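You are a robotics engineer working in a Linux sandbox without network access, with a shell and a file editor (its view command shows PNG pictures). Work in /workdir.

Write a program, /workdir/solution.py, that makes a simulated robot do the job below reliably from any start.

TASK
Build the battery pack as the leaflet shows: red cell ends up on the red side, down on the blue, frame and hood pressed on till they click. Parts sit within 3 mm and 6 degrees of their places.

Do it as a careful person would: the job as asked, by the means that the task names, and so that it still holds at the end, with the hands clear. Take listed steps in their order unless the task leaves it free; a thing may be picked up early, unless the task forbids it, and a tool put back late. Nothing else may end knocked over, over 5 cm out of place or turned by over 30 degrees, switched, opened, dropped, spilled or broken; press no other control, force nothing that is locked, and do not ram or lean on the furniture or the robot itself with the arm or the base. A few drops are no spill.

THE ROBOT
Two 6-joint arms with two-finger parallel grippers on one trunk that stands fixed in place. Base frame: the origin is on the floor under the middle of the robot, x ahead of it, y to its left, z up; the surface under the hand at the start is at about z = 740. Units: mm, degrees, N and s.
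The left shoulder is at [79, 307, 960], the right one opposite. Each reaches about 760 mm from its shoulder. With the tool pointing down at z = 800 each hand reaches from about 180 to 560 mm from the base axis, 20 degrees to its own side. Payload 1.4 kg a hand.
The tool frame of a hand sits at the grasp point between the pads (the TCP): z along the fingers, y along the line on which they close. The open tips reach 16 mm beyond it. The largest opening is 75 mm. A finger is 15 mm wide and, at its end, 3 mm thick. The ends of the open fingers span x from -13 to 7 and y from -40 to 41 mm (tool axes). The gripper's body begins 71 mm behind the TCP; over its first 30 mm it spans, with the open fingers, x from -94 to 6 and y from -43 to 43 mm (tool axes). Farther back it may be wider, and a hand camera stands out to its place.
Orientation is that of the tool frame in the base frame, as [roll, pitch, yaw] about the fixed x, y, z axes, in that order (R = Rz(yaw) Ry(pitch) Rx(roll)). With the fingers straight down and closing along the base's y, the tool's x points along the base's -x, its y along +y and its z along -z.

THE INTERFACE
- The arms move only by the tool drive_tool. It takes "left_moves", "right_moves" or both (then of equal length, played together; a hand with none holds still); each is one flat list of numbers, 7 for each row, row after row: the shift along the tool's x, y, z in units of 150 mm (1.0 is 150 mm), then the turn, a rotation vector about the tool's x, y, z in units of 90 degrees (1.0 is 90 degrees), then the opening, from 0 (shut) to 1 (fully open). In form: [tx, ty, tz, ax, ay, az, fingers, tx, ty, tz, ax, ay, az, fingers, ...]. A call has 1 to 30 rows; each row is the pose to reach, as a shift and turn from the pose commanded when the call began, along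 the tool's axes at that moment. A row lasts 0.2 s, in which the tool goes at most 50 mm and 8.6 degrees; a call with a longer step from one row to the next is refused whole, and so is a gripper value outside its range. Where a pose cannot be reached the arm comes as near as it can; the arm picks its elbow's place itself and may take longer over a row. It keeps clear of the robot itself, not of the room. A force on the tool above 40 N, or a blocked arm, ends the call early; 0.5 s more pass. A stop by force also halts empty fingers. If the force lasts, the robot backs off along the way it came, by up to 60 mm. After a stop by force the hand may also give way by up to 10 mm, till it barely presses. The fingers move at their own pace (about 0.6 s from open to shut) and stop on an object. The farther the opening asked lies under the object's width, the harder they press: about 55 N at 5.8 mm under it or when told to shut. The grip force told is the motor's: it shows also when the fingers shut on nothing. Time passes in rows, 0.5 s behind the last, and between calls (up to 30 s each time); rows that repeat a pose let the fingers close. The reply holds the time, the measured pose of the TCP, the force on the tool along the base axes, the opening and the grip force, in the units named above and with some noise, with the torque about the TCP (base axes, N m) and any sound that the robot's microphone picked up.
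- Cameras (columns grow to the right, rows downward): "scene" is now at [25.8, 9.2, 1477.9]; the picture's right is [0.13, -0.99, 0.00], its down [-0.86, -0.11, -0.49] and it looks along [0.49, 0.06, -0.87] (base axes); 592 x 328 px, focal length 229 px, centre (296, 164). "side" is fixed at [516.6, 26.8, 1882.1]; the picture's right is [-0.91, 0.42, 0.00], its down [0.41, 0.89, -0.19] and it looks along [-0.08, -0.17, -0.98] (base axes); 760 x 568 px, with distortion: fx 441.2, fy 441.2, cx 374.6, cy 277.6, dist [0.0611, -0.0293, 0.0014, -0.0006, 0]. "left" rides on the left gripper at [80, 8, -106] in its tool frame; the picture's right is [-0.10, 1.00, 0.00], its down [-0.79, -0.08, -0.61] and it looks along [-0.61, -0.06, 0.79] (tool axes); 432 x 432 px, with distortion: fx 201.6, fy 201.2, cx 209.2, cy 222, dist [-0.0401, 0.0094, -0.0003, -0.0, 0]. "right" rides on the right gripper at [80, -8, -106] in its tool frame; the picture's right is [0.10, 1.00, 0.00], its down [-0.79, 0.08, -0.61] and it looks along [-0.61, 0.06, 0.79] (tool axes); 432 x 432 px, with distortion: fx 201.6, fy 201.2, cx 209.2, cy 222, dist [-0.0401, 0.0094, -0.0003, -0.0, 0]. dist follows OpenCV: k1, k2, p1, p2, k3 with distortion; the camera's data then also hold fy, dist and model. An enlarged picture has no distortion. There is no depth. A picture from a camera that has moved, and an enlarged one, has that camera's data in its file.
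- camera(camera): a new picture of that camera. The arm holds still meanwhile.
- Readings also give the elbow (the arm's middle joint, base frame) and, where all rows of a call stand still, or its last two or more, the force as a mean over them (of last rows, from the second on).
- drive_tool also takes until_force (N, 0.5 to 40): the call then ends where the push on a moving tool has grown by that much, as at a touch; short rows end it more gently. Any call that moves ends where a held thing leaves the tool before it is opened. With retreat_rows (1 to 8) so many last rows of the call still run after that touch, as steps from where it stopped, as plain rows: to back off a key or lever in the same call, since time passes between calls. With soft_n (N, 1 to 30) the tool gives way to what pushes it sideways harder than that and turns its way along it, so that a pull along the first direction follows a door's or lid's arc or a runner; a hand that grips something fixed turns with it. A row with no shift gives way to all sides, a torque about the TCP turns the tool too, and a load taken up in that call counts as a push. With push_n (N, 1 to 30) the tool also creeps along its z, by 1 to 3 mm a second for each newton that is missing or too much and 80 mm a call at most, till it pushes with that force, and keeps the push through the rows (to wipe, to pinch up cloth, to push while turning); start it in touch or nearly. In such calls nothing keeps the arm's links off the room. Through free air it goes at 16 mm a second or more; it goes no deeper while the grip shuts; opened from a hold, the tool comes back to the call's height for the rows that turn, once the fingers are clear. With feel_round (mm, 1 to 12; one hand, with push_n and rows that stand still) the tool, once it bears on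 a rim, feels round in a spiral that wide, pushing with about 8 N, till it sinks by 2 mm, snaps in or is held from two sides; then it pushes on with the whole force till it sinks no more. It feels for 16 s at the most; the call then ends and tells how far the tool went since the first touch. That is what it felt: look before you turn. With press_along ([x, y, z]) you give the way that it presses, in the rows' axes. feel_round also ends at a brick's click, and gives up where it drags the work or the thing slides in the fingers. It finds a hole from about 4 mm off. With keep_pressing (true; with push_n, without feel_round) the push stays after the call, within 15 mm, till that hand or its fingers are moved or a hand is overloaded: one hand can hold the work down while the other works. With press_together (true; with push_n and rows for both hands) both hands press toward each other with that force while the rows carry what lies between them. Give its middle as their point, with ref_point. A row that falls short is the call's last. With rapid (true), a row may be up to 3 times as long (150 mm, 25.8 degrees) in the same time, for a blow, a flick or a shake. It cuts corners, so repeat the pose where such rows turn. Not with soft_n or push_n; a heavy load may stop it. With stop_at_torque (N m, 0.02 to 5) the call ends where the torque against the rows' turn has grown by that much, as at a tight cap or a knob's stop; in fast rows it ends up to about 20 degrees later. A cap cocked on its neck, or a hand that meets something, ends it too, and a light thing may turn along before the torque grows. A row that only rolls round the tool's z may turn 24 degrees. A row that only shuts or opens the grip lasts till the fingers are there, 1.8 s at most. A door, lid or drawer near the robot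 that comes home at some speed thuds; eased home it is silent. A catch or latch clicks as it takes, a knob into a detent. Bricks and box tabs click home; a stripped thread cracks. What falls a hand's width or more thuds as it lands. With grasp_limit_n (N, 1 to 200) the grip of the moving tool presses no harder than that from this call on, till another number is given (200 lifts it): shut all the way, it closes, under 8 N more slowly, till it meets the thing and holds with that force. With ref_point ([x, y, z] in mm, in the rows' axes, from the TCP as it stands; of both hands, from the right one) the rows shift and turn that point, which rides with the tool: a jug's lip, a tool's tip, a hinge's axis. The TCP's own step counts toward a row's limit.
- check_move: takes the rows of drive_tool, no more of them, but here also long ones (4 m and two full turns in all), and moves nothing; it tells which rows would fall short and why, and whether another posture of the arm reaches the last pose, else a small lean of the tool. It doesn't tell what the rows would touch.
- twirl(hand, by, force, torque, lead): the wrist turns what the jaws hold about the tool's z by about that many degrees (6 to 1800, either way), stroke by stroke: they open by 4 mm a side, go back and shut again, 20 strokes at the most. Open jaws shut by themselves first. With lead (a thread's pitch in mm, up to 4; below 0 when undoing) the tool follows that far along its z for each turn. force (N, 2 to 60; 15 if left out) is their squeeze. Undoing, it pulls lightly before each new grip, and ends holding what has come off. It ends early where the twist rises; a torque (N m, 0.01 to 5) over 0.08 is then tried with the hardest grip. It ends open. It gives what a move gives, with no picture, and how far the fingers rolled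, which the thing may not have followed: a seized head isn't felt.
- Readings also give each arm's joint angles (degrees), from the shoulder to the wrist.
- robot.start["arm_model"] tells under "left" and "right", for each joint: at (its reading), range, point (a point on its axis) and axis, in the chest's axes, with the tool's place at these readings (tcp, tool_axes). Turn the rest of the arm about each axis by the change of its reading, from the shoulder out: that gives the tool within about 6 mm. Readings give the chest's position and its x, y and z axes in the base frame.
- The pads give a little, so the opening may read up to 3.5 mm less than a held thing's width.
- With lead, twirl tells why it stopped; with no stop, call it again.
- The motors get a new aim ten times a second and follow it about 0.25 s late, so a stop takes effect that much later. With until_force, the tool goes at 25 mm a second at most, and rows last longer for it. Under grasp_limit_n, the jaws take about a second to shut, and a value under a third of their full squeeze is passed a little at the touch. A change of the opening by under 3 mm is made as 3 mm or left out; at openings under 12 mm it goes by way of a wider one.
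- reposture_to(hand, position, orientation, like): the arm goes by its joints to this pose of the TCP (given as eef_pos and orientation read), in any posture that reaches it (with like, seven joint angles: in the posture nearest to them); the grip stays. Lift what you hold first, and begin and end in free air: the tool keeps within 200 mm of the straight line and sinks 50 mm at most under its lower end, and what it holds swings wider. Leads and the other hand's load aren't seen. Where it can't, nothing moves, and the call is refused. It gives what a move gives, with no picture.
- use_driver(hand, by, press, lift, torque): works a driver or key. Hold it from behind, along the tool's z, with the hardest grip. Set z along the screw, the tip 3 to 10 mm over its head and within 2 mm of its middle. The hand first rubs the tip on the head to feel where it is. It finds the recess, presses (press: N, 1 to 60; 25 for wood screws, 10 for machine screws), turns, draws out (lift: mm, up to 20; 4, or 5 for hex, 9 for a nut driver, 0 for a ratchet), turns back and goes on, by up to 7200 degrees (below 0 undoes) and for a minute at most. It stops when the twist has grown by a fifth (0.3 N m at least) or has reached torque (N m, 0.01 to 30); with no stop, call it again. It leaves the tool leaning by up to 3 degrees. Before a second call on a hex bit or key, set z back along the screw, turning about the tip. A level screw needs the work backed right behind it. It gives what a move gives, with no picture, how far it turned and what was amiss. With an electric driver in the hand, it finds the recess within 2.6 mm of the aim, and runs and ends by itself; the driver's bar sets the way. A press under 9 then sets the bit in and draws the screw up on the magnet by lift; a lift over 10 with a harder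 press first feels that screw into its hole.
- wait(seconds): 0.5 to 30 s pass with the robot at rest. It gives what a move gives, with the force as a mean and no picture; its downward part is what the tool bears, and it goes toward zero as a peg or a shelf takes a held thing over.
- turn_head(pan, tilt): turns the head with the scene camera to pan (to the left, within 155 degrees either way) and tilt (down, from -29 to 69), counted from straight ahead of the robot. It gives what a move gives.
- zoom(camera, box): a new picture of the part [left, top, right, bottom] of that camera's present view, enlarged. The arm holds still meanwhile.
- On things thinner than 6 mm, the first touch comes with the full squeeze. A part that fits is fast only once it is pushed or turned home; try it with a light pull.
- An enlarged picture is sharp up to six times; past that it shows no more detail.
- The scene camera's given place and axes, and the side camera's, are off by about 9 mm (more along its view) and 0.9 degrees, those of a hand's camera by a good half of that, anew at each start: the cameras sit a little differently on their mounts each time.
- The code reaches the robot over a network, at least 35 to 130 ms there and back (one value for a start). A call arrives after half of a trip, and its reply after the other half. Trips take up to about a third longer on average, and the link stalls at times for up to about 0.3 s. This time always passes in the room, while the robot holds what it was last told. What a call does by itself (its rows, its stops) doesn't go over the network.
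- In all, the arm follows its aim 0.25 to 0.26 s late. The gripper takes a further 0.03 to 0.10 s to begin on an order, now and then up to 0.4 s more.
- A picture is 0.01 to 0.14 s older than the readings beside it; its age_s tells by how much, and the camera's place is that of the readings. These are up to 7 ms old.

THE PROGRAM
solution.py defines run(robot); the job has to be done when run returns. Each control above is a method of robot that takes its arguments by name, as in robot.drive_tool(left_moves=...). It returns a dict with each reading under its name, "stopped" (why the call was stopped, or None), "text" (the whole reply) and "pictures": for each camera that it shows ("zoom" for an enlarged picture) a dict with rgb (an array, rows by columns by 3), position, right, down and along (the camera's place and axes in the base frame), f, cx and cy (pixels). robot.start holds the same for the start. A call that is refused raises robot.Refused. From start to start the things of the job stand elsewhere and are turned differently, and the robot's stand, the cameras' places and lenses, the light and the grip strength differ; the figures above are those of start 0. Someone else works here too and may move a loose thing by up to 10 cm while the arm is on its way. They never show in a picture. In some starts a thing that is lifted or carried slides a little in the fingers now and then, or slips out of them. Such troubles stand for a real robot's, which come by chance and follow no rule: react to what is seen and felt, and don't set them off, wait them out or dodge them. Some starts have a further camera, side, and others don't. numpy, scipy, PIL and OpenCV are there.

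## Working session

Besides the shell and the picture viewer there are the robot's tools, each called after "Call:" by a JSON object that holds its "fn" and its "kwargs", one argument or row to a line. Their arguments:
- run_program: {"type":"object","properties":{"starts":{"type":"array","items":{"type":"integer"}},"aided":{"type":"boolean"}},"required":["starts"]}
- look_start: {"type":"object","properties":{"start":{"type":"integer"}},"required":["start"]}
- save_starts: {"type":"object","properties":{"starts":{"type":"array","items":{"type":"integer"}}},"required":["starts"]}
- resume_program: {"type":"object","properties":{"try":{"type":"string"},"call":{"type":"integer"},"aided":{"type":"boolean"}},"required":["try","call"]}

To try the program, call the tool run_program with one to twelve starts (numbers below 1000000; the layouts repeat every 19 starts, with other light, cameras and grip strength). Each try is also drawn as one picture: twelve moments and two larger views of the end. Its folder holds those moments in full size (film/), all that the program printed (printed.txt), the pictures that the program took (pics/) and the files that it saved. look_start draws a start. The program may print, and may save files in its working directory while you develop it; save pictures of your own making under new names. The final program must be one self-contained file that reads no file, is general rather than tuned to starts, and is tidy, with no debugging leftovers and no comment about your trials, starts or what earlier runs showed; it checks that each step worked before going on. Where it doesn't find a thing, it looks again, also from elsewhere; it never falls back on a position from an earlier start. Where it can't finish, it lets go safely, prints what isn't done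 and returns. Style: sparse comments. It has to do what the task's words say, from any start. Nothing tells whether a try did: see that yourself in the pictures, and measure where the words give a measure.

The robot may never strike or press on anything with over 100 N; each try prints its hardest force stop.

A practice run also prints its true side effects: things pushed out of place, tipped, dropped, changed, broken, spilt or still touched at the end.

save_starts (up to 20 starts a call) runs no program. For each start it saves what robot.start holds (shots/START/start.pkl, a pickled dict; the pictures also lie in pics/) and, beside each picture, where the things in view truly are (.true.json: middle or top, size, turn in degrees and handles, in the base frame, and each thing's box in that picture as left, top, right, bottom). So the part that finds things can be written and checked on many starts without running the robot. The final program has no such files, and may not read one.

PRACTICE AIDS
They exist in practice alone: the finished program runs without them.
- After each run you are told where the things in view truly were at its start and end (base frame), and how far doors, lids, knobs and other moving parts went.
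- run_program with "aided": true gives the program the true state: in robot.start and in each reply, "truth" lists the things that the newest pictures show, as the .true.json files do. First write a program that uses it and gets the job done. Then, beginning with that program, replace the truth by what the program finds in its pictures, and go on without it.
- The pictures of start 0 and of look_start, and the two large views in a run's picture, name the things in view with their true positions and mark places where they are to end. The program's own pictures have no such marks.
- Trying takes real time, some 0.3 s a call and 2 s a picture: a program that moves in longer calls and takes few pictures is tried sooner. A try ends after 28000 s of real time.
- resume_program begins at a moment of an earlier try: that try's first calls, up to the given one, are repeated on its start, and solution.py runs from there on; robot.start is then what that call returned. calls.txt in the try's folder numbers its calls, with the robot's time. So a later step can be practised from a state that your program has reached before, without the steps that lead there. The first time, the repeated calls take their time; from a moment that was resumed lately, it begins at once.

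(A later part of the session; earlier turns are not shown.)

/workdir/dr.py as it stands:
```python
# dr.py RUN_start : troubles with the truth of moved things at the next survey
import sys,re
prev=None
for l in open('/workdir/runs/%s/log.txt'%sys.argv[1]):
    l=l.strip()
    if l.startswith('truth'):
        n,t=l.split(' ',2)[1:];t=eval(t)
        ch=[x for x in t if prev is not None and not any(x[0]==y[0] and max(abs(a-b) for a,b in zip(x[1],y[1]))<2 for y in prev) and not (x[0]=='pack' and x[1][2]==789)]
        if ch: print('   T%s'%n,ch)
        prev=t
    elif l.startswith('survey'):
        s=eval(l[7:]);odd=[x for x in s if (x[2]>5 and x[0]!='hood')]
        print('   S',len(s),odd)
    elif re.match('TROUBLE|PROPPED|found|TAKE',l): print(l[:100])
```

```bash
cd /workdir; cat plan.py
```

```text
from survey import *  #dev

PAD = np.array([(7, 0, 3.3), (5.7, 0, 16.4), (-5.4, 0, 16.4), (-17.2, 0, 3.3)])
# Heights of a part's underside over the bench: clear of the pack, meeting its guides, let go.
HEIGHTS = dict(plus=(92, 43.7, 31), minus=(92, 43.7, 31), frame=(98, 84, 79), red=(104, 91, 84), blue=(104, 91, 84),
               board=(122, 112, 96), hood=(122, 84, 40))
LIFT = 45.
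TOW_PAD = (-2, 0, 10)
TIPS = grid((-5.2, 5.3), (-2.9, 2.9), 16)
# Where a fingertip may bear on a part to draw it along, and how far it draws.
RAKED = dict(frame=[(x, y, 12) for x, y in POCKETS], board=grid((-13, 13), (-24, 24), 3),
             **{kind: grid(0, (-40, -32, -20, -5, 10, 38), 8) for kind in BARS},
             **{kind: grid(0, 0, (12, 35, 58)) for kind in CELLS})
STROKE = 50.


def pinch(x, y, lowest, azimuth, tilt, level=6):
    """Tool pose whose pads reach down to lowest and, level mm above that, are centred on x, y."""
    corners = PAD @ tool(0, tilt).T
    z = corners[:, 2] - corners[:, 2].min() - level
    cuts = [corners[i - 1, 0] + (corners[i, 0] - corners[i - 1, 0]) * z[i - 1] / (z[i - 1] - z[i])
            for i in range(4) if z[i - 1] * z[i] <= 0]
    return pose(rz(azimuth), (x, y, lowest)) @ pose(tool(0, tilt), (-np.mean(cuts), 0, -corners[:, 2].min()))


def cheapest(choices):
    cost, choice = min(choices, key=lambda c: c[0], default=(np.inf, None))
    return choice if np.isfinite(cost) else None


class Hand:
    """Spheres that fill the gripper, its camera and the wrist."""

    def __init__(self, camera=pose(ry(-37.7) @ rz(90), (80, 0, -106))):
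        rows = [(*p, 5.5, 0, 1) for p in apply(camera, grid((-6, 6), (-6, 6), (-18, 6)))]
        rows += [(*apply(camera, (0, 0, -6)), 12, 0, 1), (45, camera[1, 3], -106, 12, 0, 1)]
        for z in (14.6, 10, 5, -2, -10, -20, -32, -45, -58):
            back, thick = finger_section(z)
            r = thick / 2
            for x in np.linspace(back + r, 6 - r, 2 + int((6 - back) / (thick + 6))):
                rows += [(x, k * r, z, r + max(0, -z) * .06, k, 8 if z > -5 else 2) for k in (-1, 1)]
        rows += [(x, y, z, 21, 0, 1) for x, y, z in grid((-78, -44, -10), (-28, 0, 28), (-76, -96))]
        rows += [(-44, 0, -130, 40, 0, 1), (-44, 0, -166, 45, 0, 1)]
        rows = np.array(rows, float)
        self.centres, self.radii, self.sides, self.gains = rows[:, :3], rows[:, 3], rows[:, 4], rows[:, 5]

    def spheres(self, Ts, widths):
        local = self.centres + np.multiply.outer(np.multiply.outer(widths, self.sides) / 2, (0, 1, 0))
        return local @ Ts[:, :3, :3].transpose(0, 2, 1) + Ts[:, None, :3, 3]


def hood_walls():
    s = Shape()
    for k in (-1, 1):
        s.box(-32.5, 32.5, 51.5 * k, 54 * k, 0, 83, '')
    s.box(-32.5, 32.5, -54, 54, 80.5, 83, '')
    return s


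def robot_stand():
    s = Shape()
    s.box(-200, 195, -450, 450, 850, 905, '')
    s.rod(0, 0, 124, 0, 1600)
    for y in (-300, 300):
        s.rod(60, y, 70, 880, 1005)
    return Thing('wall', pose(), s)


def tows():
    """Grips of a nearly level hand on a lying hood, one finger over the other: on its upper wall or on its handle."""
    rows = []
    for roll, a, _ in grid((-90, 90), range(-90, 91, 10), 0):
        spots = [((-30, y, 63.7), a, 80, 2.5, 26, 3) for y in (-25, 0, 25) if abs(a) < 75]
        spots += [((55.5, 14 * np.sign(a), 32.5), a + 180, 72, 14, 30, 6 + (80 - abs(a)) / 10)]
        for spot, azimuth, tilt, width, gap, cost in spots:
            R = tool(azimuth, tilt, roll)
            rows.append((inv(HOOD_LYING) @ pose(R, spot - R @ TOW_PAD), width, gap, cost, False))
    return rows


def tow_entry(T, gap):
    """The shift that takes the fingers of a tow grip clear of the hood, as seen from above."""
    hand = Hand()
    fingers = hand.spheres(T[None], [gap])[0]
    for out in range(0, 60, 2):
        entry = -20 * T[:3, 2] + (0, 0, out if T[2, 3] > 42 else -out)
        if (SHAPES['hood'].distance((fingers + entry) * (0, 1, 1)) - hand.radii)[hand.sides != 0].min() > 7:
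            break
    return entry


def drooped(T):
    """A tow grip once the hood hangs in it, its walls flat on the pads."""
    axis = np.cross(T[:3, 1], (np.sign(T[0, 1]), 0, 0))
    pad = apply(T, TOW_PAD)
    return shift(*pad) @ twist(np.r_[0, 0, 0, axis / DEG]) @ shift(*-pad) @ T


class Grips:
    """The ways to hold one kind of part. Those not marked final only serve to move it about the bench."""

    def __init__(self, kind):
        rows, tilts = [], range(-28, 60, 4)
        if kind in CELLS:
            rows = [(pinch(0, 0, 54, 0, t), 21, 38, abs(t - 40) / 12, True) for t in range(-40, 72, 4)]
            lying = inv(CELL_LYING)
            rows += [(lying @ pinch(x, 0, 3.5, a, t, 7), 21, 38, 4, False) for x in (0, 22) for a in (0, 180) for t in tilts[::2]]
            rows += [(lying @ pinch(0, 0, 4, a, 20, 6.5), 70, 75, 9, False) for a in (90, 270)]
        elif kind in BARS:
            width = 12 if kind == 'red' else 9
            rows = [(pinch(0, STUD, 11, a, t), width, 28, 0, True) for a in range(0, 360, 10) for t in tilts]
            rows += [(pinch(0, STUD, 13, a, t), width, 28, 4, False) for a in (0, 180) for t in (*range(-60, -28, 4), 60, 64, 68)]
            rows += [(inv(rest) @ pinch(0, y, 8, a, t), 8, 26, 4, False) for rest in BAR_FALLEN.values() for y in (-30, -5)
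                     for a in (90, 270) for t in tilts[::2]]
            rows += [(pinch(0, y, 2, a, t, 3.5), 20, 38, 4 + 8 * (abs(y) > 45), False) for y in (-47, -43, -5, 43, 47)
                     for a in (90, 270) for t in [*range(-28, 44, 4), *range(44, 61, 2)]]
        elif kind == 'board':
            rows = [(pinch(0, 0, 6, a, t), 13.6, 25, 0, a == 0) for a in (0, 180) for t in range(-28, 60, 2)]
            rows += [(pinch(0, 0, 6, a, t), 21.8, 36, 0, False) for a in (90, 270) for t in tilts]
        elif kind == 'frame':
            rows = [(pinch(x, 44, 13.5, a, t, 3.5), 4, 14, 0, True) for x in (-13, 13) for a in range(0, 360, 15) for t in tilts]
            rows += [(pinch(0, y, 2, 90, t), 57, 74, abs(y) / 20, False) for y in (-38, 0) for t in tilts]
        elif kind == 'hood':
            rows = [(pinch(0, 0, z, 0, t, 5), 44, 60, z - 85.5, t > 0) for t in range(-62, 104, 3) for z in (85.5, 89)]
            rows += [(pinch(0, 0, 86, 90, t, 5), 14, 30, 6, False) for t in range(-60, 104, 8)]
        towing = tows() if kind == 'hood' else []
        self.T, self.width, self.gap, self.cost, self.final = (np.array(column) for column in zip(*rows, *towing))
        self.tow = np.arange(len(self.T)) >= len(rows)
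        self.entry = np.array([(0, 0, 7 * (kind == 'hood'))] * len(rows) + [tow_entry(row[0], row[2]) for row in towing], float)
        hand = Hand()
        P = hand.spheres(self.T, self.gap)
        room = np.where(hand.gains < 8, SHAPES[kind].distance(P), 99)
        room = np.where(np.outer(self.tow, hand.sides != 0), hood_walls().distance(P) - 2, room - 8 * self.tow[:, None])
        self.cost = np.where((room - hand.radii).min(1) > 0, self.cost, np.inf)


GRIPS = {kind: Grips(kind) for kind in NAMES}


class Hop:
    """One carry: the arm takes a part at source by grip number index and sets it down at target."""

    def __init__(self, arm, kind, index, source, target, final, cost):
        self.arm, self.source, self.target, self.final, self.cost = arm, source, target, final, cost
        grips = GRIPS[kind]
        self.grip, self.width, self.gap = grips.T[index], grips.width[index], grips.gap[index]
        self.entry, self.tow = grips.entry[index], grips.tow[index]


class Planner:
    """Knows what stands where, and finds grips and ways that keep clear of it."""

    def __init__(self):
        self.arms, self.walls, self.hands, self.loose, self.placed = [], [], [], [], []
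        self.base, self.bench, self.stand, self.daring = None, None, robot_stand(), 0

    def obstacles(self, skip=None):
        return ([(t, 0) for t in [self.base] + self.placed if t is not skip] + [(t, 6) for t in self.walls + self.hands] +
                [(t, 3 if t.rough is None else 6) for t in self.loose if t is not skip])

    def room(self, P, radii, gains, skip=None):
        """Least gap between each set of spheres and the bench with all that is on it."""
        least = ((P[..., 2] - TABLE - radii) * gains).min(-1)
        close, gaps = P[..., 0] < 300, np.full(P.shape[:-1], 200.)
        gaps[close] = self.stand.shape.distance(P[close])
        least = np.minimum(least, (gaps - radii - 6).min(-1))
        for thing, margin in self.obstacles(skip):
            near = norm(P - thing.centre) < norm(np.ptp(thing.shape.bounds(), axis=0)) / 2 + radii + 52
            gaps = np.full(near.shape, 200.)
            gaps[near] = thing.shape.distance(apply(inv(thing.T), P[near]))
            least = np.minimum(least, ((gaps - radii - margin) * (1 if margin else gains)).min(-1))
        return least

    def clearance(self, arm, Ts, widths, skip=None, gains=True):
        P = np.concatenate([arm.hand.spheres(Ts, widths), links(arm.foot, ik(arm.foot, Ts)[0])], 1)
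        gains = np.r_[arm.hand.gains, np.ones(len(LINK_RADII))] if gains else 1
        return self.room(P, np.r_[arm.hand.radii, LINK_RADII], gains, skip)

    @staticmethod
    def crowding(room):
        return np.where(room > 0, 20 / (np.clip(room, 0, 20) + 2), np.inf)

    def strain(self, arm, Ts, lift):
        """What it costs the arm to stand at each pose and to rise from it; infinite where it can't."""
        cost = 0
        for up in (0, lift):
            q, room = arm.reach(shift(0, 0, up) @ Ts)
            cost = np.maximum(cost, np.where(room > 6 - self.daring, 40 / np.maximum(room - 3, 1), np.inf) +
                              (q[..., 4] / 45) ** 2 + (q[..., 5] / 110) ** 4)
        for T in arm.shunned:
            cost = cost + 6 * (norm(Ts[..., :3, 3] - T[:3, 3]) < 70) * ((Ts[..., :3, :3] * T[:3, :3]).sum((-1, -2)) > 2.9)
        return cost

    def costs(self, arm, kind, poses, lift, skip=None, subset=True, check=True, gap=None):
        """Cost of each grip at each pose."""
        grips = GRIPS[kind]
        index = np.flatnonzero(subset & np.isfinite(grips.cost))
        Ts, tow = poses[:, None] @ grips.T[index], grips.tow[index]
        inward = (Ts[..., :2, 2] * (Ts[..., :2, 3] - arm.foot[:2])).sum(-1) < 250
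        slant = np.where(tow, 1 + poses[:, None, 2, 0] + inward, np.abs(Ts[..., 2, 1]))
        level, cost = slant < .2 + self.daring / 15, np.full(slant.shape, np.inf)
        stops = [Ts]
        if kind == 'hood':
            stops.append(Ts.copy())
            stops[1][..., :3, 3] += grips.entry[index] @ poses[:, :3, :3].transpose(0, 2, 1)
        cost[level] = np.max([self.strain(arm, stop[level], lift) for stop in stops], 0) + 10 * slant[level]
        ok = np.isfinite(cost)
        if check and ok.any():
            widths = np.broadcast_to((grips.gap if gap is None else grips.width + gap)[index], ok.shape)[ok]
            rooms = [self.clearance(arm, shift(0, 0, up) @ stop[ok], widths, skip) for up in (0, lift) for stop in stops]
            cost[ok] += self.crowding(np.min(rooms, 0))
        out = np.full((len(poses), len(grips.T)), np.inf)
        out[:, index] = cost
        return out

    def hindrance(self, arm, thing, poses):
        """For each pose of a cell and each grip: what it costs that other cells stand between it and the camera."""
        eyes, middle = (poses[:, None] @ GRIPS[thing.kind].T @ arm.mount)[..., None, :3, 3], apply(poses[0], thing.middle)
        sight = middle + (eyes - middle) * np.linspace(.2, 1, 9)[:, None]
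        gaps = [other.shape.distance(apply(inv(other.T), sight)).min(-1) for other in self.loose
                if other.kind in CELLS and other is not thing]
        return 4 * ramp(np.min(gaps, 0), 20, 8) if gaps else 0

    def takes(self, thing, T):
        """For each arm and grip: the cost of taking the thing at T, and the equivalent pose that gives it."""
        poses = T @ symmetries(thing.kind)
        cost = np.array([self.costs(arm, thing.kind, poses, LIFT, thing) +
                         (self.hindrance(arm, thing, poses) if thing.kind in CELLS else 0) for arm in self.arms])
        cost += GRIPS[thing.kind].cost
        return cost.min(1), poses[cost.argmin(1)]

    def seatings(self, thing, seat):
        """For each arm and grip: the cost of seating the thing, and its pose when it is let go."""
        hover, _, release = HEIGHTS[thing.kind]
        poses, extra = self.base.T @ shift(0, 0, release - seat[2, 3]) @ seat @ symmetries(thing.kind), 0
        if thing.kind == 'board':
            poses, extra = np.array([poses[0] @ pose(ry(-a)) for a in (0, 4, 8)]), np.array([[0], [3], [8]])
        cost = np.array([self.costs(arm, thing.kind, poses, hover - release, thing, GRIPS[thing.kind].final, gap=8)
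                         for arm in self.arms]) + extra
        return cost.min(1), poses[cost.argmin(1)]

    def on_bench(self, points):
        return all(cv2.pointPolygonTest(self.bench, (float(x), float(y)), False) > 0 for x, y, _ in points)

    def free_spots(self, thing, radius):
        spots = grid(range(250, 600, 25), range(-500, 501, 25), TABLE + 11)
        around = spots[:, None] + circle(0, 0, radius + 40, [0], 8)
        on_bench = np.array([self.on_bench(ring) for ring in around])
        room = np.min([other.shape.distance(apply(inv(other.T), spots)) for other, _ in self.obstacles(thing)], 0)
        spots, room = spots[on_bench & (room > radius + 22)], room[on_bench & (room > radius + 22)]
        chosen = []
        for spot in spots[np.argsort(-room)]:
            if all(norm(spot - other) > 45 for other in chosen):
                chosen.append(spot)
        return np.array(chosen).reshape(-1, 3)[:, :2]

    def rests(self, thing):
        """Poses in which the thing could be set down on free parts of the bench."""
        kind, radius = thing.kind, norm(np.ptp(thing.shape.bounds(), axis=0)[:2]) / 2
        if kind in CELLS:
            upright = spread_out(self.free_spots(thing, 20), [0], UPRIGHT)
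            lying = spread_out(self.free_spots(thing, 38)[:30], range(0, 360, 30), CELL_LYING)
            return np.r_[upright, lying] if lean(thing.T) > 30 else upright
        spots = self.free_spots(thing, radius + 15 * (kind == 'hood'))
        upright = spread_out(spots, range(0, 360 // len(symmetries(kind)), 15), UPRIGHT)
        if kind in BARS and lean(thing.T) > 60:
            return np.r_[upright, spread_out(spots, range(0, 360, 15), BAR_FALLEN[np.sign(thing.T[2, 0])])]
        return np.r_[upright, spread_out(spots, range(0, 360, 15), HOOD_LYING)] if kind == 'hood' else upright

    def at_rests(self, thing, rests, known, check=False):
        """For each rest: the least total cost over the known arms and grips, with that arm, grip and pose."""
        turns = symmetries(thing.kind)
        poses = (rests[:, None] @ turns).reshape(-1, 4, 4)
        if len(poses) > 800:
            halves = (self.at_rests(thing, half, known, check) for half in np.array_split(rests, 2))
            return [np.concatenate(column) for column in zip(*halves)]
        total = []
        for arm, cost in zip(self.arms, known):
            subset = np.zeros(len(cost), bool)
            usable = np.flatnonzero(np.isfinite(cost))
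            subset[usable[np.argsort(cost[usable])[:120]][::1 + min(len(usable), 120) // 41]] = True
            total.append(self.costs(arm, thing.kind, poses, LIFT, thing, subset, check).astype(np.float32)
                         .reshape(len(rests), len(turns), -1) + cost.astype(np.float32))
        total = np.stack(total, 1)
        arm, turn, index = np.unravel_index(total.reshape(len(rests), -1).argmin(1), total.shape[1:])
        return total.min((1, 2, 3)), arm, index, rests @ turns[turn]

    def plan(self, thing, seat, depth=2):
        """The first carry of the cheapest way to bring the thing to its seat, or None."""
        return self.plan_from(thing, thing.T, self.seatings(thing, seat), None, depth)

    def plan_from(self, thing, T, seatings, rests, depth):
        (take, sources), (put, targets), best = self.takes(thing, T), seatings, None
        if np.isinf(take).all() or np.isinf(put).all():
            return None
        a, i = np.unravel_index((take + put).argmin(), take.shape)
        if np.isfinite(take[a, i] + put[a, i]):
            best = Hop(self.arms[a], thing.kind, i, sources[a, i], targets[a, i], True, take[a, i] + put[a, i])
        if depth == 0 or best and best.cost < take.min() + put.min() + 14:
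            return best
        rests = self.rests(thing) if rests is None else rests
        if not len(rests):
            return best
        far = norm(rests[:, :2, 3] - T[:2, 3]) / (70 if GRIPS[thing.kind].tow[take.min(0).argmin()] else 300)
        first = self.at_rests(thing, rests, take)[0] + far
        total = first + self.at_rests(thing, rests, put)[0]
        for chosen in np.split(np.argsort(total)[:150], (10, 40)):
            chosen = chosen[np.isfinite(total[chosen])]
            if len(chosen):
                down, arms, indices, poses = self.at_rests(thing, rests[chosen], take, True)
                cost = down + self.at_rests(thing, rests[chosen], put, True)[0] + far[chosen] + 9
                k = cost.argmin()
                if cost[k] < (best.cost if best else np.inf):
                    return Hop(self.arms[arms[k]], thing.kind, indices[k], sources[arms[k], indices[k]], poses[k], False, cost[k])
        if best or depth == 1:
            return best
        reachable = np.flatnonzero(np.isfinite(first))
        for k in reachable[np.argsort(first[reachable])][::max(1, len(reachable) // 40)][:12]:
            down, (a,), (i,), (target,) = self.at_rests(thing, rests[[k]], take, True)
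            onward = np.isfinite(down[0]) and self.plan_from(thing, target, seatings, rests, 1)
            if onward:
                return Hop(self.arms[a], thing.kind, i, sources[a, i], target, False, down[0] + onward.cost + 10)
        return None

    def way_down(self, arm):
        """A pose on the bench at which the arm can put down what it holds; failing that, where it took it."""
        thing = arm.held
        poses = (self.rests(thing)[:, None] @ symmetries(thing.kind)).reshape(-1, 4, 4)
        for arm.hold in () if arm.hop.tow else (arm.hold, arm.hop.grip):
            Ts = poses @ arm.hold
            cost = self.strain(arm, Ts, LIFT) + 5 * np.abs(Ts[:, 2, 1]) + norm(poses[:, :2, 3] - (430, 130 * arm.side)) / 60
            cost += 30 * (poses[:, 2, 2] < .5) * (thing.kind in CELLS)
            for k in np.argsort(cost)[:min(300, np.isfinite(cost).sum())]:
                if self.clearance(arm, Ts[[k]], np.array([arm.width + 14]), thing)[0] > 3:
                    return poses[k]
        return arm.hop.source

    def fingertips(self, thing, spot, azimuths, width):
        """The arm and pose that best set both fingertips down about a spot, with the cost of it."""
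        tilts = np.tile(np.arange(0, 72, 2), len(azimuths))
        Ts = np.array([pinch(*spot, a, t, .1) for a, t in zip(np.repeat(azimuths, 36), tilts)])
        best = (np.inf, None, None)
        for arm in self.arms:
            cost = self.strain(arm, Ts, 25) + tilts / 8
            ok = np.isfinite(cost)
            if ok.any():
                room = self.clearance(arm, shift(0, 0, 2) @ Ts[ok], np.full(ok.sum(), width), thing)
                cost[ok] += self.crowding(room)
            best = min(best, (cost.min() + norm(arm.tcp[:3, 3] - spot) / 100, arm, Ts[cost.argmin()]), key=lambda c: c[0])
        return best

    def drawing(self, thing, arm, way, turns):
        """The cost, and the arm, pose and stroke, with which a fingertip bears on a part and draws it this way."""
        spots = apply(thing.T, RAKED[thing.kind]) + (0, 0, 10.5 * (thing.kind in CELLS))
        hands = [tool(arm.azimuth(thing.centre) + swing, tilt, roll) for swing, roll, tilt in turns]
        Ts = np.array([pose(R, spot - R @ TIPS[(TIPS @ R[2]).argmin()]) for spot in spots for R in hands])
        cost = 2 * self.strain(arm, Ts, 25) + self.strain(arm, shift(*way) @ Ts, 0)
        cost += Ts[:, :3, 3] @ way / STROKE / 10 + np.tile(np.abs(turns[:, 2]), len(spots)) / 8
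        ok = np.isfinite(cost)
        if ok.any():
            shut = np.zeros(ok.sum())
            room = np.min([self.clearance(arm, shift(*way * k) @ Ts[ok], shut, thing) for k in (0, .5, 1)], 0)
            own = thing.shape.distance(apply(inv(thing.T) @ shift(0, 0, 3), arm.hand.spheres(Ts[ok], shut))) - arm.hand.radii
            cost[ok] += np.where(own.min(1) < 0, np.inf, self.crowding(room))
        return cost.min(), (arm, Ts[cost.argmin()], way)

    def raking(self, thing):
        """Rolled, the hand reaches farther: the stroke that draws a flat part nearer, or None."""
        arm = self.arms[int(thing.centre[1] < 0)]
        way = rz(arm.azimuth(thing.centre)) @ (-STROKE, 0, 0)
        return cheapest([self.drawing(thing, arm, way, grid((-24, 0, 24), (-60, -45, 45, 60), range(54, 67, 4)))])

    def pushing(self, thing, end, way, runs):
        """The cost, and the arm, pose and stroke, of a push with the shut fingertips that runs this way to its end."""
        strokes = []
        for arm in self.arms:
            choices = grid(arm.azimuth(end) + np.arange(-60, 61, 20), range(-18, 60, 6), 0)
            ends = np.array([pinch(*end, azimuth, tilt, .1) for azimuth, tilt, _ in choices])
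            for run in runs:
                Ts, cost = shift(*way * -run) @ ends, self.strain(arm, ends, 40) + run / 50 + np.abs(choices[:, 1]) / 10
                cost += self.strain(arm, Ts, 40)
                ok = np.isfinite(cost)
                if ok.any():
                    first, last = Ts[ok], ends[ok]
                    stops = [(first, None), (shift(0, 0, 40) @ first, None), ((first + last) / 2, thing), (last, thing)]
                    room = np.min([self.clearance(arm, stop, np.zeros(ok.sum()), skip, False) for stop, skip in stops], 0)
                    cost[ok] += 3 * self.crowding(room - 2)
                strokes.append((cost.min(), (arm, Ts[cost.argmin()], way * run)))
        return min(strokes, key=lambda c: c[0])

    def toppling(self, hood):
        """The stroke that pushes a hood from its handle or its end onto its side, or None."""
        across = hood.T[:3, 0] * (1, 1, 0) / norm(hood.T[:2, 0])
        middle, strokes = np.r_[apply(hood.T, (0, 0, 41.5))[:2], TABLE + 85 + 12 * abs(hood.T[2, 1])], []
        for way in [across * k for k in (1, -1) if k * hood.T[2, 0] < .2]:
            cost, stroke = self.pushing(hood, middle + way * 30, way, (70, 90, 110))
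            strokes.append((cost + self.prospect(hood, shift(*way * 70)), stroke))
        return cheapest(strokes)

    def prospect(self, thing, move):
        """How ill a part would lie for a grip after this slide; infinite if it would run into something."""
        points, crowd = apply(thing.T, thing.shape.filling()), [other for other, _ in self.obstacles(thing)]
        firm = [other for other in crowd if other not in self.loose or other.kind not in FLAT]

        def gap(T, things):
            return min(other.shape.distance(apply(inv(other.T) @ T, points)).min() for other in things)
        if gap(move, firm) < min(gap(pose(), firm), 0) or not self.on_bench(apply(move, points)):
            return np.inf
        cost = 2 * min(self.takes(thing, move @ thing.T)[0].min(), 30) - min(gap(move, crowd), 30) / 2
        return cost + norm(np.abs(apply(move, thing.centre)[:2]) - (430, 250)) / 10

    def shoving(self, thing):
        """The stroke, a push from the side or a draw from above, that slides a part toward a good grip, or None."""
        size = np.sqrt(apply(thing.T, thing.shape.filling())[:, :2].var(0).sum())
        low, strokes = max(underside(thing.kind, thing.T), TABLE), []
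        for angle, side, _ in grid(range(0, 360, 30), (-.7, 0, .7), 0):
            way, line = rz(angle) @ (1, 0, 0), grid(range(-90, 1, 3), side * size, (5, 15, 25, 35)) @ rz(angle).T
            line += np.r_[thing.centre[:2], low]
            touch = line[thing.shape.distance(apply(inv(thing.T), line)) < 4]
            if len(touch):
                end = np.r_[(touch[0] + way * STROKE)[:2], low + (20 if thing.kind == 'hood' else 3.5)]
                tries = [self.pushing(thing, end, way, STROKE + np.array([10, 25, 45]))]
                if side == 0 and (thing.kind in CELLS or thing.kind in FLAT and lean(thing.T) < 15):
                    turns = grid((-60, -30, 0, 30, 60), (-60, -45, 0, 45, 60), (-54, -40, 40, 54, 62))
                    tries += [self.drawing(thing, arm, way * STROKE, turns) for arm in self.arms]
                cost, stroke = min(tries, key=lambda c: c[0])
                if np.isfinite(cost):
                    slide, turn = STROKE / (1 + side ** 2) * way, -STROKE * side / (1 + side ** 2) / size / DEG
                    move = shift(*thing.centre + slide) @ pose(rz(turn)) @ shift(*-thing.centre)
                    strokes.append((cost + self.prospect(thing, move), stroke))
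        return cheapest(strokes)

    def overlook(self, arm, point, swing=0, tilt=15, roll=0):
        """A pose from which the arm's camera looks down at a point from the robot's side, or None."""
        choices = grid((40, 30, 22, 52, 70, 90, 110), range(230, 480, 20), (0, -20, 20))
        Ts = np.array([pose(R, point - rz(azimuth) @ ry(rise) @ (distance, 0, 0) - R @ arm.mount[:3, 3])
                       for rise, distance, more in choices for azimuth in [arm.azimuth(point) + swing + more]
                       for R in [tool(azimuth, tilt - max(rise - 45, 0), roll)]])
        cost = self.strain(arm, Ts, 0) + np.abs(choices - (40, 230, 0)) @ (.4, .02, .2)
        return self.roomy(arm, Ts, cost, 35)

    def roomy(self, arm, Ts, cost, room):
        """The cheapest of these poses that leaves so much room around the open hand, or None."""
        ok = np.isfinite(cost)
        if ok.any():
            cost[ok] += np.where(self.clearance(arm, Ts[ok], np.full(ok.sum(), 75.), gains=False) > room, 0, np.inf)
        return cheapest(zip(cost, Ts))

    def vantage(self, arm, point):
        """A pose from which this arm's camera watches a point of the pack from its own side."""
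        choices = grid(range(25, 90, 10), range(270, 480, 30), range(0, 50, 8))
        Ts = np.array([pose(R, point - rz(-arm.side * azimuth) @ ry(62 - tilt * .7) @ (distance, 0, 0) - R @ arm.mount[:3, 3])
                       for azimuth, distance, tilt in choices for R in [tool(-arm.side * azimuth, tilt)]])
        cost = self.strain(arm, Ts, 0) + choices[:, 1] / 25 + np.abs(choices[:, 0] - 70) / 12 + np.abs(choices[:, 2] - 34) / 6
        return self.roomy(arm, Ts, cost, 45)

    def path(self, arm, goal):
        """Postures that lead the arm and its load through free air to the goal."""
        start, width = arm.tcp, max(arm.width, arm.opening)
        load = apply(inv(arm.hold), arm.held.shape.filling()) if arm.held else []

        def raised(T, up, back):
            inward = arm.foot[:2] - T[:2, 3]
            return shift(*inward * back / norm(inward), up) @ T

        def sweep(*corners):
            qs = np.array([ik(arm.foot, T)[0] for T in corners])
            legs = [np.linspace(a, b, 2 + int(np.abs(b - a).max() / 1.5)) for a, b in zip(qs, qs[1:])]
            return np.vstack([leg[1:] for leg in legs])
        steps = ((0, 0), (25, 0), (55, 5), (55, 45), (100, 40), (150, 90), (200, 160))
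        ways = [(raised(start, *a), raised(goal, *b)) for _, a, b in
                sorted((sum(a) + sum(b), a, b) for a in steps for b in steps)]
        home = fk(arm.foot, np.array([0, -5, 85, 55, 0, 0.]))
        ways += [(a, home, b) for a, b in ways[::4]]
        best = (-np.inf, None)
        for way in ways:
            if min(arm.reach(T)[1] for T in way) < min(3, arm.reach(start)[1]):
                continue
            qs = sweep(start, *way, goal)
            Ts = np.array([start] + [fk(arm.foot, q) for q in qs])
            room = self.clearance(arm, Ts, np.full(len(Ts), width), arm.held, False)
            if len(load):
                room = np.minimum(room, self.room(load @ Ts[:, :3, :3].transpose(0, 2, 1) + Ts[:, None, :3, 3], 0, 1, arm.held))
            need = np.minimum(room[0] + .3 * norm(Ts[:, :3, 3] - start[:3, 3]), room[-1] + .3 * norm(Ts[:, :3, 3] - goal[:3, 3]))
            spare = (room - np.minimum(need - 1, 20)).min()
            if spare >= 0:
                return qs
            best = max(best, (spare, qs), key=lambda c: c[0])
        return best[1]
```

```bash
cd /workdir; ./lg 068_start255 | cut -c1-260 | grep -n -E "TAKE|TROUBLE|trouble|stopped|truth|PUT|LAY|INSERT" | head -60; python3 dr.py 068_start255 | head -40
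```

```text
3: truth 0 []
13:TAKE minus right final q [50.57 71.38 56.53 -15.85 0.61 0.02] cost 6.24 [71.4]
29:INSERT minus q [22.58 61.52 66.58 -15.35 2.55 0.31] [95.1]
51:TAKE minus left final q [-12.03 40.22 124.11 -51.96 -11.11 -4.66] cost 10.54 [124.8]
59:INSERT minus q [-29.87 78.13 31.61 3.45 0.24 -0.11] [157.7]
108:TAKE minus left final q [2.34 33.98 137.12 -59.21 2.23 0.72] cost 6.47 [210.8]
118:INSERT minus q [-27.69 67.06 53.56 -7.3 -6.7 -3.48] [231.6]
140:TAKE plus right final q [38.95 43.36 102.75 -22.24 -1.03 -0.36] cost 4.70 [262.5]
150:INSERT plus q [23.63 58.66 61.23 4.56 2.92 2.51] [299.6]
174:TAKE plus right final q [34.46 64.19 68.07 -16.25 3.94 2.1 ] cost 5.24 [327.8]
186:INSERT plus q [21.09 52.41 82.17 -20.65 0.91 1.39] [346.0]
207:TAKE plus left final q [-18.27 64.01 68.2 -15.93 -7.44 -3.62] cost 5.58 [369.3]
217:INSERT plus q [-26.75 58.57 69.48 -13.5 2.94 0.83] [404.9]
218: TEXT 407.60 stopped in row 10 (left hand): the held thing left the tool; the commanded pose is now the measured one
219:TROUBLE the left arm was stopped [407.6] 
222: truth 1 []
225:TAKE plus left rake q [-11.22 77.35 51.87 -11.16 3.66 -58.05] [-12.71 -0.99 36.62] [449.6]
233: truth 2 []
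236:TAKE plus left rake q [-10.1 72.18 55.73 -1.8 4.25 -56.9 ] [-12.53 -0.64 14. ] [512.1]
248: truth 3 []
252:TAKE plus left rake q [-11.08 74.09 59.55 -15.57 3.74 -58.01] [-12.79 -1. 35.85] [577.3]
268: truth 4 []
271:TAKE plus left rake q [-10.68 74.98 56.97 -13.89 3.71 -58.02] [-12.71 -0.68 36.77] [645.6]
281: truth 5 []
284:TAKE plus left rake q [-18.52 75.12 56.65 -13.71 -3.71 58.03] [-12.72 1.86 35.25] [708.4]
296: truth 6 []
299:TAKE plus left rake q [-11.49 79.66 46.99 -8.62 2.48 -58.68] [-12.71 -0.53 59.82] [772.1]
309: truth 7 []
312:TAKE plus left rake q [-11. 79.05 48.27 -9.29 2.48 -58.68] [-12.71 -0.53 59.83] [832.9]
322: truth 8 []
325:TAKE plus left rake q [-9.68 74.43 55.96 -12.35 2.94 -43.44] [-12.31 -1.06 37.02] [893.8]
335: truth 9 []
338:TAKE plus left rake q [-14.19 73.39 60.41 -15.77 -2.42 58.71] [-12.72 1.87 12.01] [953.8]
346: truth 10 []
350:TAKE plus left rake q [-14.16 76.74 48.69 0.6 -1.98 58.56] [-12.51 2.17 12.17] [1010.9]
358: truth 11 []
361:TAKE plus left rake q [-14.11 74.2 51.52 0.3 -1.93 58.6 ] [-12.53 2.06 11.85] [1067.5]
371: truth 12 []
374:TAKE plus left rake q [-14.3 72.65 54.77 -1.39 -1.92 58.61] [-12.53 2.06 11.8 ] [1125.7]
386: truth 13 []
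389:TAKE plus left rake q [-14.4 71.94 56.24 -2.16 -1.89 58.62] [-12.53 2.05 11.75] [1185.0]
397: truth 14 []
400:TAKE plus left rake q [-13.79 72.93 61.39 -16.3 -2.06 58.91] [-12.72 1.8 11.52] [1240.9]
410: truth 15 []
413:TAKE plus left rake q [-14.35 71.68 56.79 -2.44 -1.83 58.67] [-12.53 2.03 11.61] [1302.3]
425: truth 16 []
428:TAKE plus left rake q [-14.12 72.95 54.15 -1.07 -1.78 58.7 ] [-12.53 2.02 11.55] [1361.9]
436: truth 17 []
439:TAKE plus left rake q [-14.18 72.11 55.89 -1.98 -1.76 58.72] [-12.53 2. 11.49] [1418.9]
449: truth 18 []
   S 12 []
TAKE minus right final q [ 50.57  71.38  56.53 -15.85   0.61   0.02] cost 6.24 [71.4]
TAKE minus left final q [-12.03  40.22 124.11 -51.96 -11.11  -4.66] cost 10.54 [124.8]
TAKE minus left final q [  2.34  33.98 137.12 -59.21   2.23   0.72] cost 6.47 [210.8]
TAKE plus right final q [ 38.95  43.36 102.75 -22.24  -1.03  -0.36] cost 4.70 [262.5]
TAKE plus right final q [ 34.46  64.19  68.07 -16.25   3.94   2.1 ] cost 5.24 [327.8]
TAKE plus left final q [-18.27  64.01  68.2  -15.93  -7.44  -3.62] cost 5.58 [369.3]
TROUBLE the left arm was stopped [407.6]
   S 7 [('plus', [760, 115, 751], 89)]
TAKE plus left rake q [-11.22  77.35  51.87 -11.16   3.66 -58.05] [-12.71  -0.99  36.62] [449.6]
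   S 7 [('plus', [749, 115, 751], 89)]
TAKE plus left rake q [-10.1   72.18  55.73  -1.8    4.25 -56.9 ] [-12.53  -0.64  14.  ] [512.1]
   S 7 [('plus', [745, 113, 758], 102)]
PROPPED
TAKE plus left rake q [-11.08  74.09  59.55 -15.57   3.74 -58.01] [-12.79  -1.    35.85] [577.3]
PROPPED
   S 7 [('plus', [748, 119, 751], 89)]
TAKE plus left rake q [-10.68  74.98  56.97 -13.89   3.71 -58.02] [-12.71  -0.68  36.77] [645.6]
   S 7 [('plus', [752, 127, 751], 89)]
TAKE plus left rake q [-18.52  75.12  56.65 -13.71  -3.71  58.03] [-12.72   1.86  35.25] [708.4]
   S 7 [('plus', [748, 127, 751], 89)]
TAKE plus left rake q [-11.49  79.66  46.99  -8.62   2.48 -58.68] [-12.71  -0.53  59.82] [772.1]
   S 7 [('plus', [748, 134, 751], 89)]
TAKE plus left rake q [-11.    79.05  48.27  -9.29   2.48 -58.68] [-12.71  -0.53  59.83] [832.9]
   S 7 [('plus', [751, 141, 751], 89)]
TAKE plus left rake q [ -9.68  74.43  55.96 -12.35   2.94 -43.44] [-12.31  -1.06  37.02] [893.8]
   S 7 [('plus', [769, 157, 751], 89)]
TAKE plus left rake q [-14.19  73.39  60.41 -15.77  -2.42  58.71] [-12.72   1.87  12.01] [953.8]
   S 7 [('plus', [759, 154, 756], 79)]
PROPPED
TAKE plus left rake q [-14.16  76.74  48.69   0.6   -1.98  58.56] [-12.51   2.17  12.17] [1010.9]
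   S 7 [('plus', [762, 155, 751], 89)]
TAKE plus left rake q [-14.11  74.2   51.52   0.3   -1.93  58.6 ] [-12.53   2.06  11.85] [1067.5]
   S 7 [('plus', [757, 153, 751], 89)]
TAKE plus left rake q [-14.3   72.65  54.77  -1.39  -1.92  58.61] [-12.53   2.06  11.8 ] [1125.7]
   S 7 [('plus', [753, 152, 751], 89)]
TAKE plus left rake q [-14.4   71.94  56.24  -2.16  -1.89  58.62] [-12.53   2.05  11.75] [1185.0]
   S 7 [('plus', [764, 157, 751], 89)]
TAKE plus left rake q [-13.79  72.93  61.39 -16.3   -2.06  58.91] [-12.72   1.8   11.52] [1240.9]
   S 7 [('plus', [752, 153, 751], 89)]
```

```bash
cd /workdir; cat arm.py; cat kin.py
```

```text
from plan import *  #dev
from trace_ import *  #dev

PLAY = np.array([.3, .5, .5, .6, .35, .3])  # degrees by which a joint trails its command
WEIGHTS = dict(plus=.68, minus=.68, frame=.3, red=.3, blue=.3, board=.2, hood=1.2)


class Trouble(Exception):
    """A step went wrong and has to be begun again."""


class Arm:
    """One arm. Its joints and its foot truly lie off from the readings by a bias that the pictures teach."""

    def __init__(self, robot, name):
        self.robot, self.name, self.side = robot, name, 1 if name == 'left' else -1
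        self.origin = np.array([60, 300 * self.side, 960.])
        self.bias, self.trusted, self.lead = np.zeros(9), np.zeros(9), np.array([-PLAY, PLAY])
        self.held, self.hold, self.hop, self.gripped, self.clicks = None, None, None, 0, 0
        self.note(robot.start)
        self.aim, self.opening, self.unsure, self.seen_at, self.shunned = self.q, 75., True, self.q, []
        if name not in robot.start.get('pictures', {}): robot.start.setdefault('pictures', {}).update(robot.camera(camera=name)['pictures'])  #dev
        self.lens = robot.start['pictures'][name]
        self.mount = inv(self.tcp) @ camera_pose(self.lens)
        self.hand, self.calibrated, self.parked = Hand(self.mount), False, False

    def note(self, reply):
        turn = Rotation.from_euler('xyz', reply[self.name + '_orientation'], degrees=True)
        self.q = ik(self.origin, pose(turn.as_matrix(), reply[self.name + '_eef_pos']))[0]
        self.width = reply[self.name + '_width']
        self.force = np.array(reply.get(self.name + '_mean force', reply[self.name + '_ft_force']))  #dev
        self.reply = reply

    @property
    def offset(self):
        return self.bias[:6]

    @property
    def foot(self):
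        return self.origin + self.bias[6:]

    @property
    def tcp(self):
        return fk(self.foot, self.q + self.offset)

    def azimuth(self, point):
        return np.arctan2(point[1] - self.foot[1], point[0] - self.foot[0]) / DEG

    def reach(self, T):
        q, room = ik(self.foot, T)
        read = q - self.offset
        bend = np.maximum(read[..., 2] - 13.76, 0) * DEG
        return q, np.minimum(np.minimum(room, 516 * (1 - np.cos(bend / 2)) + 3),
                             2 * np.minimum(read - JOINT_LOW, JOINT_HIGH - read).min(-1))

    def jump(self, q):
        """Go by the joints, which also settles where the arm is commanded to be."""
        T = fk(self.origin, q)
        angles = Rotation.from_matrix(T[:3, :3]).as_euler('xyz', degrees=True)
        self.note(self.robot.reposture_to(hand=self.name, position=T[:3, 3].tolist(), orientation=angles.tolist(),
                                          like=list(self.reply[self.name + '_joint angles'])))
        self.aim, self.unsure = q, False

    def drive(self, aims, opening=None):
        """Command these joint angles, one row each."""
        self.opening = self.opening if opening is None else float(np.clip(opening, 0, 75))
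        pending, calls, last = list(aims)[::-1], [], self.aim
        while pending:
            step = untwist(inv(fk(0, last)) @ fk(0, pending[-1]))
            if norm(step[:3]) > 47 or norm(step[3:]) > 7.6:
                pending.append((last + pending[-1]) / 2)
                continue
            if not calls or len(calls[-1]) == 30 or norm(calls[-1][-1][1][3:]) > 82:
                calls.append([])
                back = inv(fk(0, last))
            last = pending.pop()
            calls[-1].append((last, untwist(back @ fk(0, last))))
        for rows in calls:
            moves = [np.r_[move / ((150,) * 3 + (90,) * 3), self.opening / 75] for _, move in rows]
            self.note(self.robot.drive_tool(**{self.name + '_moves': np.concatenate(moves).tolist()}))
            self.aim, self.parked = rows[-1][0], False
            self.clicks += bool(re.search('heard:.*(snap|click)', self.reply['text']))
            extra(self.reply)  #dev
            if self.reply['stopped'] or re.search('out of reach|leant', self.reply['text']):
                self.aim, self.unsure = self.q, True
                raise Trouble('the %s arm %s' % (self.name, 'was stopped' if self.reply['stopped'] else 'fell short'))

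    def give(self, force, point, q=None):
        """How far the command must lie beyond the joints for the tool's point to push with that force."""
        return jacobian(self.q + self.offset if q is None else q, point)[:3].T @ force / STIFFNESS

    def follow(self, qs, opening=None, free=True, press=0):
        """Move through these true postures, leading each joint by its play, and bear down with so many newtons."""
        sag = self.give((0, 0, -press), PAD[1], qs[-1])
        if self.held:
            sag = self.give((0, 0, WEIGHTS[self.held.kind]), apply(inv(self.hold), self.held.middle), qs[-1])
        qs = np.array(qs) - self.offset
        still = np.abs(qs - self.q).max(0) < .05
        lead, last, aims = np.clip(self.aim - self.q - sag, *self.lead), self.q, []
        lead[2:4] = self.lead[:, 2:4].mean(0)
        for q in qs:
            moving = (np.abs(q - last) > .004) & ~still
            lead = np.where(moving, np.where(q > last, self.lead[1], self.lead[0]), lead)
            aims.append(np.where(still, self.q, q) + lead + sag)
            last = q
        before = self.q
        self.drive(aims + aims[-1:], opening)
        lag = self.aim - self.q - sag
        self.unsure |= free and bool((np.abs(lag - lead)[~still] > 1.3).any())
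        if free and not self.unsure:
            for way, known in zip((-1, 1), self.lead):
                sure = (lead == known) & ~still
                known[sure] += ((lag - known) * np.where(np.abs(self.q - before) < .1, .7, .3))[sure]
                known[:] = way * np.clip(way * known, -.3, 1.5)
        log('    mv', self.name[0], 'dq', last - before, 'err', self.q - last, 'lag', lag, level=2)  #dev
        log('    LAG', self.side, *(self.q), *np.sign(lead - self.lead.mean(0)) * ~still, *lag, *(last - before), int(free), int(bool(self.held)))  #dev

    def glide(self, T, pace=8, **how):
        """Straight to T, gently at both ends; pace is in mm or twice degrees for a row."""
        start = self.tcp
        step = untwist(inv(start) @ T)
        t = np.linspace(0, 1, 4 + int(1.5 * max(norm(step[:3]), 2 * norm(step[3:])) / pace))[1:]
        qs, room = ik(self.foot, np.array([start @ twist(step * k) for k in t * t * (3 - 2 * t)]))
        if room.min() < -3:
            raise Trouble('a pose is out of the reach of the %s arm' % self.name)
        self.follow(qs, **how)

    def rise(self, up):
        """Straight up or, at full stretch, up and toward the shoulder."""
        inward = (self.foot - self.tcp[:3, 3]) * (1, 1, 0)
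        for back in (0, .3, .6, 1.2):
            T = shift(*(inward * back / norm(inward) + (0, 0, 1)) * up) @ self.tcp
            if self.reach(T)[1] > min(self.reach(self.tcp)[1] - .5, 2):
                return self.glide(T, 5.5, free=False)

    def sweep(self, qs, opening=None):
        """Along a planned path, gently at both ends."""
        qs = np.r_[[self.q + self.offset], qs]
        Ts = np.array([fk(0, q) for q in qs])
        far = np.maximum(norm(np.diff(Ts[:, :3, 3], axis=0)), 5 * np.abs(np.diff(qs, axis=0)).max(1))
        far = np.r_[0, np.cumsum(far)]
        t = np.linspace(0, 1, 5 + int(far[-1] / (18 if self.held else 24)))[1:]
        at = far[-1] * t * t * (3 - 2 * t)
        self.follow(np.array([np.interp(at, far, joint) for joint in qs.T]).T, opening)

    def nudge(self, T, point, height, turn):
        """Bring a point of the tool to its place in T with as few joints as the leeway in height and turn allows."""
        q = self.q + self.offset
        now, goal = self.tcp @ shift(*point), T @ shift(*point)
        wanted = np.r_[goal[:3, 3] - now[:3, 3], now[:3, :3] @ untwist(inv(now) @ goal)[3:]]
        leeway = np.array([.25, .25, height, turn, turn, turn])
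        J = jacobian(q, point) / leeway[:, None]
        for joints in ([4, 5], [2, 4, 5], [1, 2, 4, 5], [1, 2, 3, 4, 5], [0, 1, 2, 4, 5], [0, 1, 2, 3, 4, 5]):
            step = np.zeros(6)
            step[joints] = np.linalg.lstsq(J[:, joints], wanted / leeway, rcond=1e-4)[0]
            if np.abs(J @ step - wanted / leeway).max() < 1:
                break
        if np.abs(step).max() > 4:
            return self.glide(T, 4)
        self.follow([q + step * k for k in (.1, .4, .8, 1)])

    def downhill(self, point):
        """Shift of a point of the tool for each mm that the shoulder alone lowers it, and the degrees that takes."""
        way = jacobian(self.q + self.offset, point)[:3, 1]
        return way / -way[2], 1 / -way[2]

    def sink(self, point, depth):
        """Lower a point with the shoulder alone, as the wrist sticks and jumps."""
        step = np.eye(6)[1] * self.downhill(point)[1] * depth
        self.follow([self.q + self.offset + step * k for k in np.linspace(0, 1, 6)[1:]], free=False)

    def push(self, force, point):
        """Press down with a point of the tool, beyond the joints' play, and ease off again."""
        per_newton = self.give((.08 * (force > 8), 0, -1), point)
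        play = np.where(per_newton > 0, self.lead[1], self.lead[0]) * np.minimum(np.abs(per_newton) / .15, 1)
        ramp = np.r_[force * np.array([.1, .3, .55, .8, 1, 1, 1, 1]), np.minimum(force, (force * .6, force * .3, 1))]
        start = apply(self.tcp, point)  #dev
        self.drive([self.q + play + per_newton * f for f in ramp])
        self.drive([self.q] * 2)
        log('    push', force, 'moved', apply(self.tcp, point) - start, 'clicks', self.clicks)  #dev

    def set_fingers(self, opening):
        self.drive([self.aim] * 4, opening)

    def enlarged(self, box):
        return self.robot.zoom(camera=self.name, box=[float(v) for v in box])['pictures']['zoom']

    def zoom(self, box):
        view = View(self.enlarged(box))
        view.cam = self.tcp @ self.mount
        return view

    def wide_view(self):
        size = min(self.lens['rgb'].shape[:2]) - 12
        steps = np.linspace(6, size - 144, 3)
        tiles = [self.enlarged((x, y, x + 150, y + 150)) for x in steps for y in steps]
        view = View(stitch(self.enlarged((6, 6, size + 6, size + 6)), tiles))
        view.cam = self.tcp @ self.mount
        pickle.dump(view.rgb, open('wide%d.pkl' % len(glob.glob('wide*')), 'wb')); snap('wide', view, [])  #dev
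        return view

    def pixels(self, points):
        X = apply(inv(self.tcp @ self.mount), points)
        return X[:, :2] / np.maximum(X[:, 2:], 20) * self.lens['f'] + (self.lens['cx'], self.lens['cy'])

    def has_in_view(self, thing):
        uv = self.pixels(apply(thing.T, thing.shape.corners()))
        return ((uv > 0) & (uv < self.lens['rgb'].shape[1::-1])).all(1).mean() > .7

    def look(self, points):
        """An enlarged picture that holds these points of the room."""
        uv, size = self.pixels(points), np.array(self.lens['rgb'].shape[1::-1])
        lo, hi = np.clip(uv.min(0), 0, size), np.clip(uv.max(0), 0, size)
        side = np.clip((hi - lo).max() + 8, 76, size.min() - 60)
        corner = np.clip((lo + hi - side) / 2, 0, size - side)
        return self.zoom(np.r_[corner, corner + side])

    def find_mount(self):
        """Where the camera truly sits, from how it sees the fingers."""
        self.set_fingers(55)
        centre = np.array([self.lens['cx'], self.lens['cy']])
        view = self.zoom(np.r_[centre - (75, 55), centre + (75, 95)])
        shape, T = finger_outline(self.width), inv(self.mount)
        guess = slide(view, shape, [shift(0, 0, z) @ T for z in range(-18, 19, 3)], 70)
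        T, quality, _ = refine(view, shape, guess, (6, 6, 6, .5, .5, .5), reach=(8, 5, 3, 3), prior=T)
        log('mount', self.name, untwist(self.mount @ T), quality)  #dev
        snap('mount', view, [(shape, T)])  #dev
        if quality > .55:
            self.mount, self.calibrated = inv(T), True
            self.hand = Hand(self.mount)
        return self.calibrated
"""Builds the battery pack: cells, frame, bus bars, board and hood, each guided home by a hand camera."""
import copy
import re
from functools import cached_property

import cv2
import numpy as np
from scipy.linalg import block_diag
from scipy.spatial.transform import Rotation

DEG = np.pi / 180
TABLE = 740.
JOINT_LOW = np.array([-140, -88, 2, -88, -80, -118])
JOINT_HIGH = np.array([140, 118, 175, 88, 80, 118])
STIFFNESS = np.array([80, 80, 80, 10, 10, 10]) * 1000 * DEG ** 2  # N mm for a degree squared
WRIST = np.array([44, 0, 166.3])
LINK_RADII = [50, 50, 50, 50, 36, 36]


def rx(a):
    c, s = np.cos(a * DEG), np.sin(a * DEG)
    return np.array([[1, 0, 0], [0, c, -s], [0, s, c]])


def ry(a):
    c, s = np.cos(a * DEG), np.sin(a * DEG)
    return np.array([[c, 0, s], [0, 1, 0], [-s, 0, c]])


def rz(a):
    c, s = np.cos(a * DEG), np.sin(a * DEG)
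    return np.array([[c, -s, 0], [s, c, 0], [0, 0, 1]])


def pose(R=None, p=(0, 0, 0)):
    T = np.eye(4)
    if R is not None:
        T[:3, :3] = R
    T[:3, 3] = p
    return T


def shift(x, y, z):
    return pose(None, (x, y, z))


def inv(T):
    return pose(T[:3, :3].T, -T[:3, :3].T @ T[:3, 3])


def twist(v):
    return pose(Rotation.from_rotvec(np.array(v[3:], float), degrees=True).as_matrix(), v[:3])


def untwist(T):
    return np.r_[T[:3, 3], Rotation.from_matrix(T[:3, :3]).as_rotvec(degrees=True)]


def apply(T, P):
    return np.asarray(P, float) @ T[:3, :3].T + T[:3, 3]


def norm(v):
    return np.linalg.norm(v, axis=-1)


def lean(T):
    return np.arccos(np.clip(T[2, 2], -1, 1)) / DEG


def grid(xs, ys, zs):
    return np.array(np.meshgrid(xs, ys, zs, indexing='ij'), float).reshape(3, -1).T


def tool(azimuth, tilt, roll=0):
    """Fingers down, then tilted outward toward the azimuth."""
    return rz(azimuth) @ ry(180 - tilt) @ rz(roll)


def fk(foot, q):
    """Pose of the tool of an arm whose first joint stands at foot."""
    R = rz(q[0])
    p = foot + R @ (20, 0, 0)
    for angle, link in zip(q[1:4], ((0, 0, 264), (-60, 0, 245), (0, 0, 74))):
        R = R @ ry(angle)
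        p = p + R @ link
    R = R @ rx(q[4]) @ rz(q[5])
    return pose(R, p + R @ WRIST)


def ik(foot, T):
    """Joint angles for one pose or many, and how much room (about mm) they leave to the arm's limits."""
    R = T[..., :3, :3]
    x, y, z = np.moveaxis(T[..., :3, 3] - R @ WRIST - foot, -1, 0)
    azimuth = np.arctan2(y, x)
    c, s = np.cos(azimuth)[..., None], np.sin(azimuth)[..., None]
    ahead, left = c * R[..., 0, :] + s * R[..., 1, :], c * R[..., 1, :] - s * R[..., 0, :]
    pitch = np.arctan2(ahead[..., 2], R[..., 2, 2]) % (2 * np.pi)
    r, z = np.hypot(x, y) - 20 - 74 * np.sin(pitch), z - 74 * np.cos(pitch)
    upper, fore, span = 264, 252.24, np.hypot(r, z)
    bend = np.arccos(np.clip((span ** 2 - upper ** 2 - fore ** 2) / (2 * upper * fore), -1, 1))
    shoulder = np.arctan2(r, z) - np.arctan2(fore * np.sin(bend), upper + fore * np.cos(bend))
    elbow = bend + 13.76 * DEG
    q = np.stack([azimuth, shoulder, elbow, pitch - shoulder - elbow, -np.arcsin(np.clip(left[..., 2], -1, 1)),
                  np.arctan2(left[..., 0], left[..., 1])], -1) / DEG
    return q, np.minimum(upper + fore - span, 2 * np.minimum(q - JOINT_LOW, JOINT_HIGH - q).min(-1))


def links(foot, q):
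    """Middles of spheres with LINK_RADII that fill the forearm and the wrist's motor, for one posture or many."""
    azimuth, shoulder, elbow, wrist = np.moveaxis(q[..., :4, None] * DEG, -2, 0)
    fore, hand, motor = np.array([(0, 84, 168, 252, 252, 252), (0, 0, 0, 0, 74, 74), (0, 0, 0, 0, 45, 80)])
    bend, pitch = shoulder + elbow - 13.76 * DEG, shoulder + elbow + wrist
    r = 20 + 264 * np.sin(shoulder) + fore * np.sin(bend) + hand * np.sin(pitch) - motor * np.cos(pitch)
    z = 264 * np.cos(shoulder) + fore * np.cos(bend) + hand * np.cos(pitch) + motor * np.sin(pitch)
    return foot + np.stack([r * np.cos(azimuth), r * np.sin(azimuth), z], -1)


def jacobian(q, point=(0, 0, 0)):
    """Shift (mm) of a point of the tool and its turn (degrees), in base axes, for each degree of each joint."""
    T = fk(0, q) @ shift(*point)
    local = np.array([untwist(inv(T) @ fk(0, q + step) @ shift(*point)) for step in np.eye(6) * .01]).T * 100
    return np.r_[T[:3, :3] @ local[:3], T[:3, :3] @ local[3:]]
```

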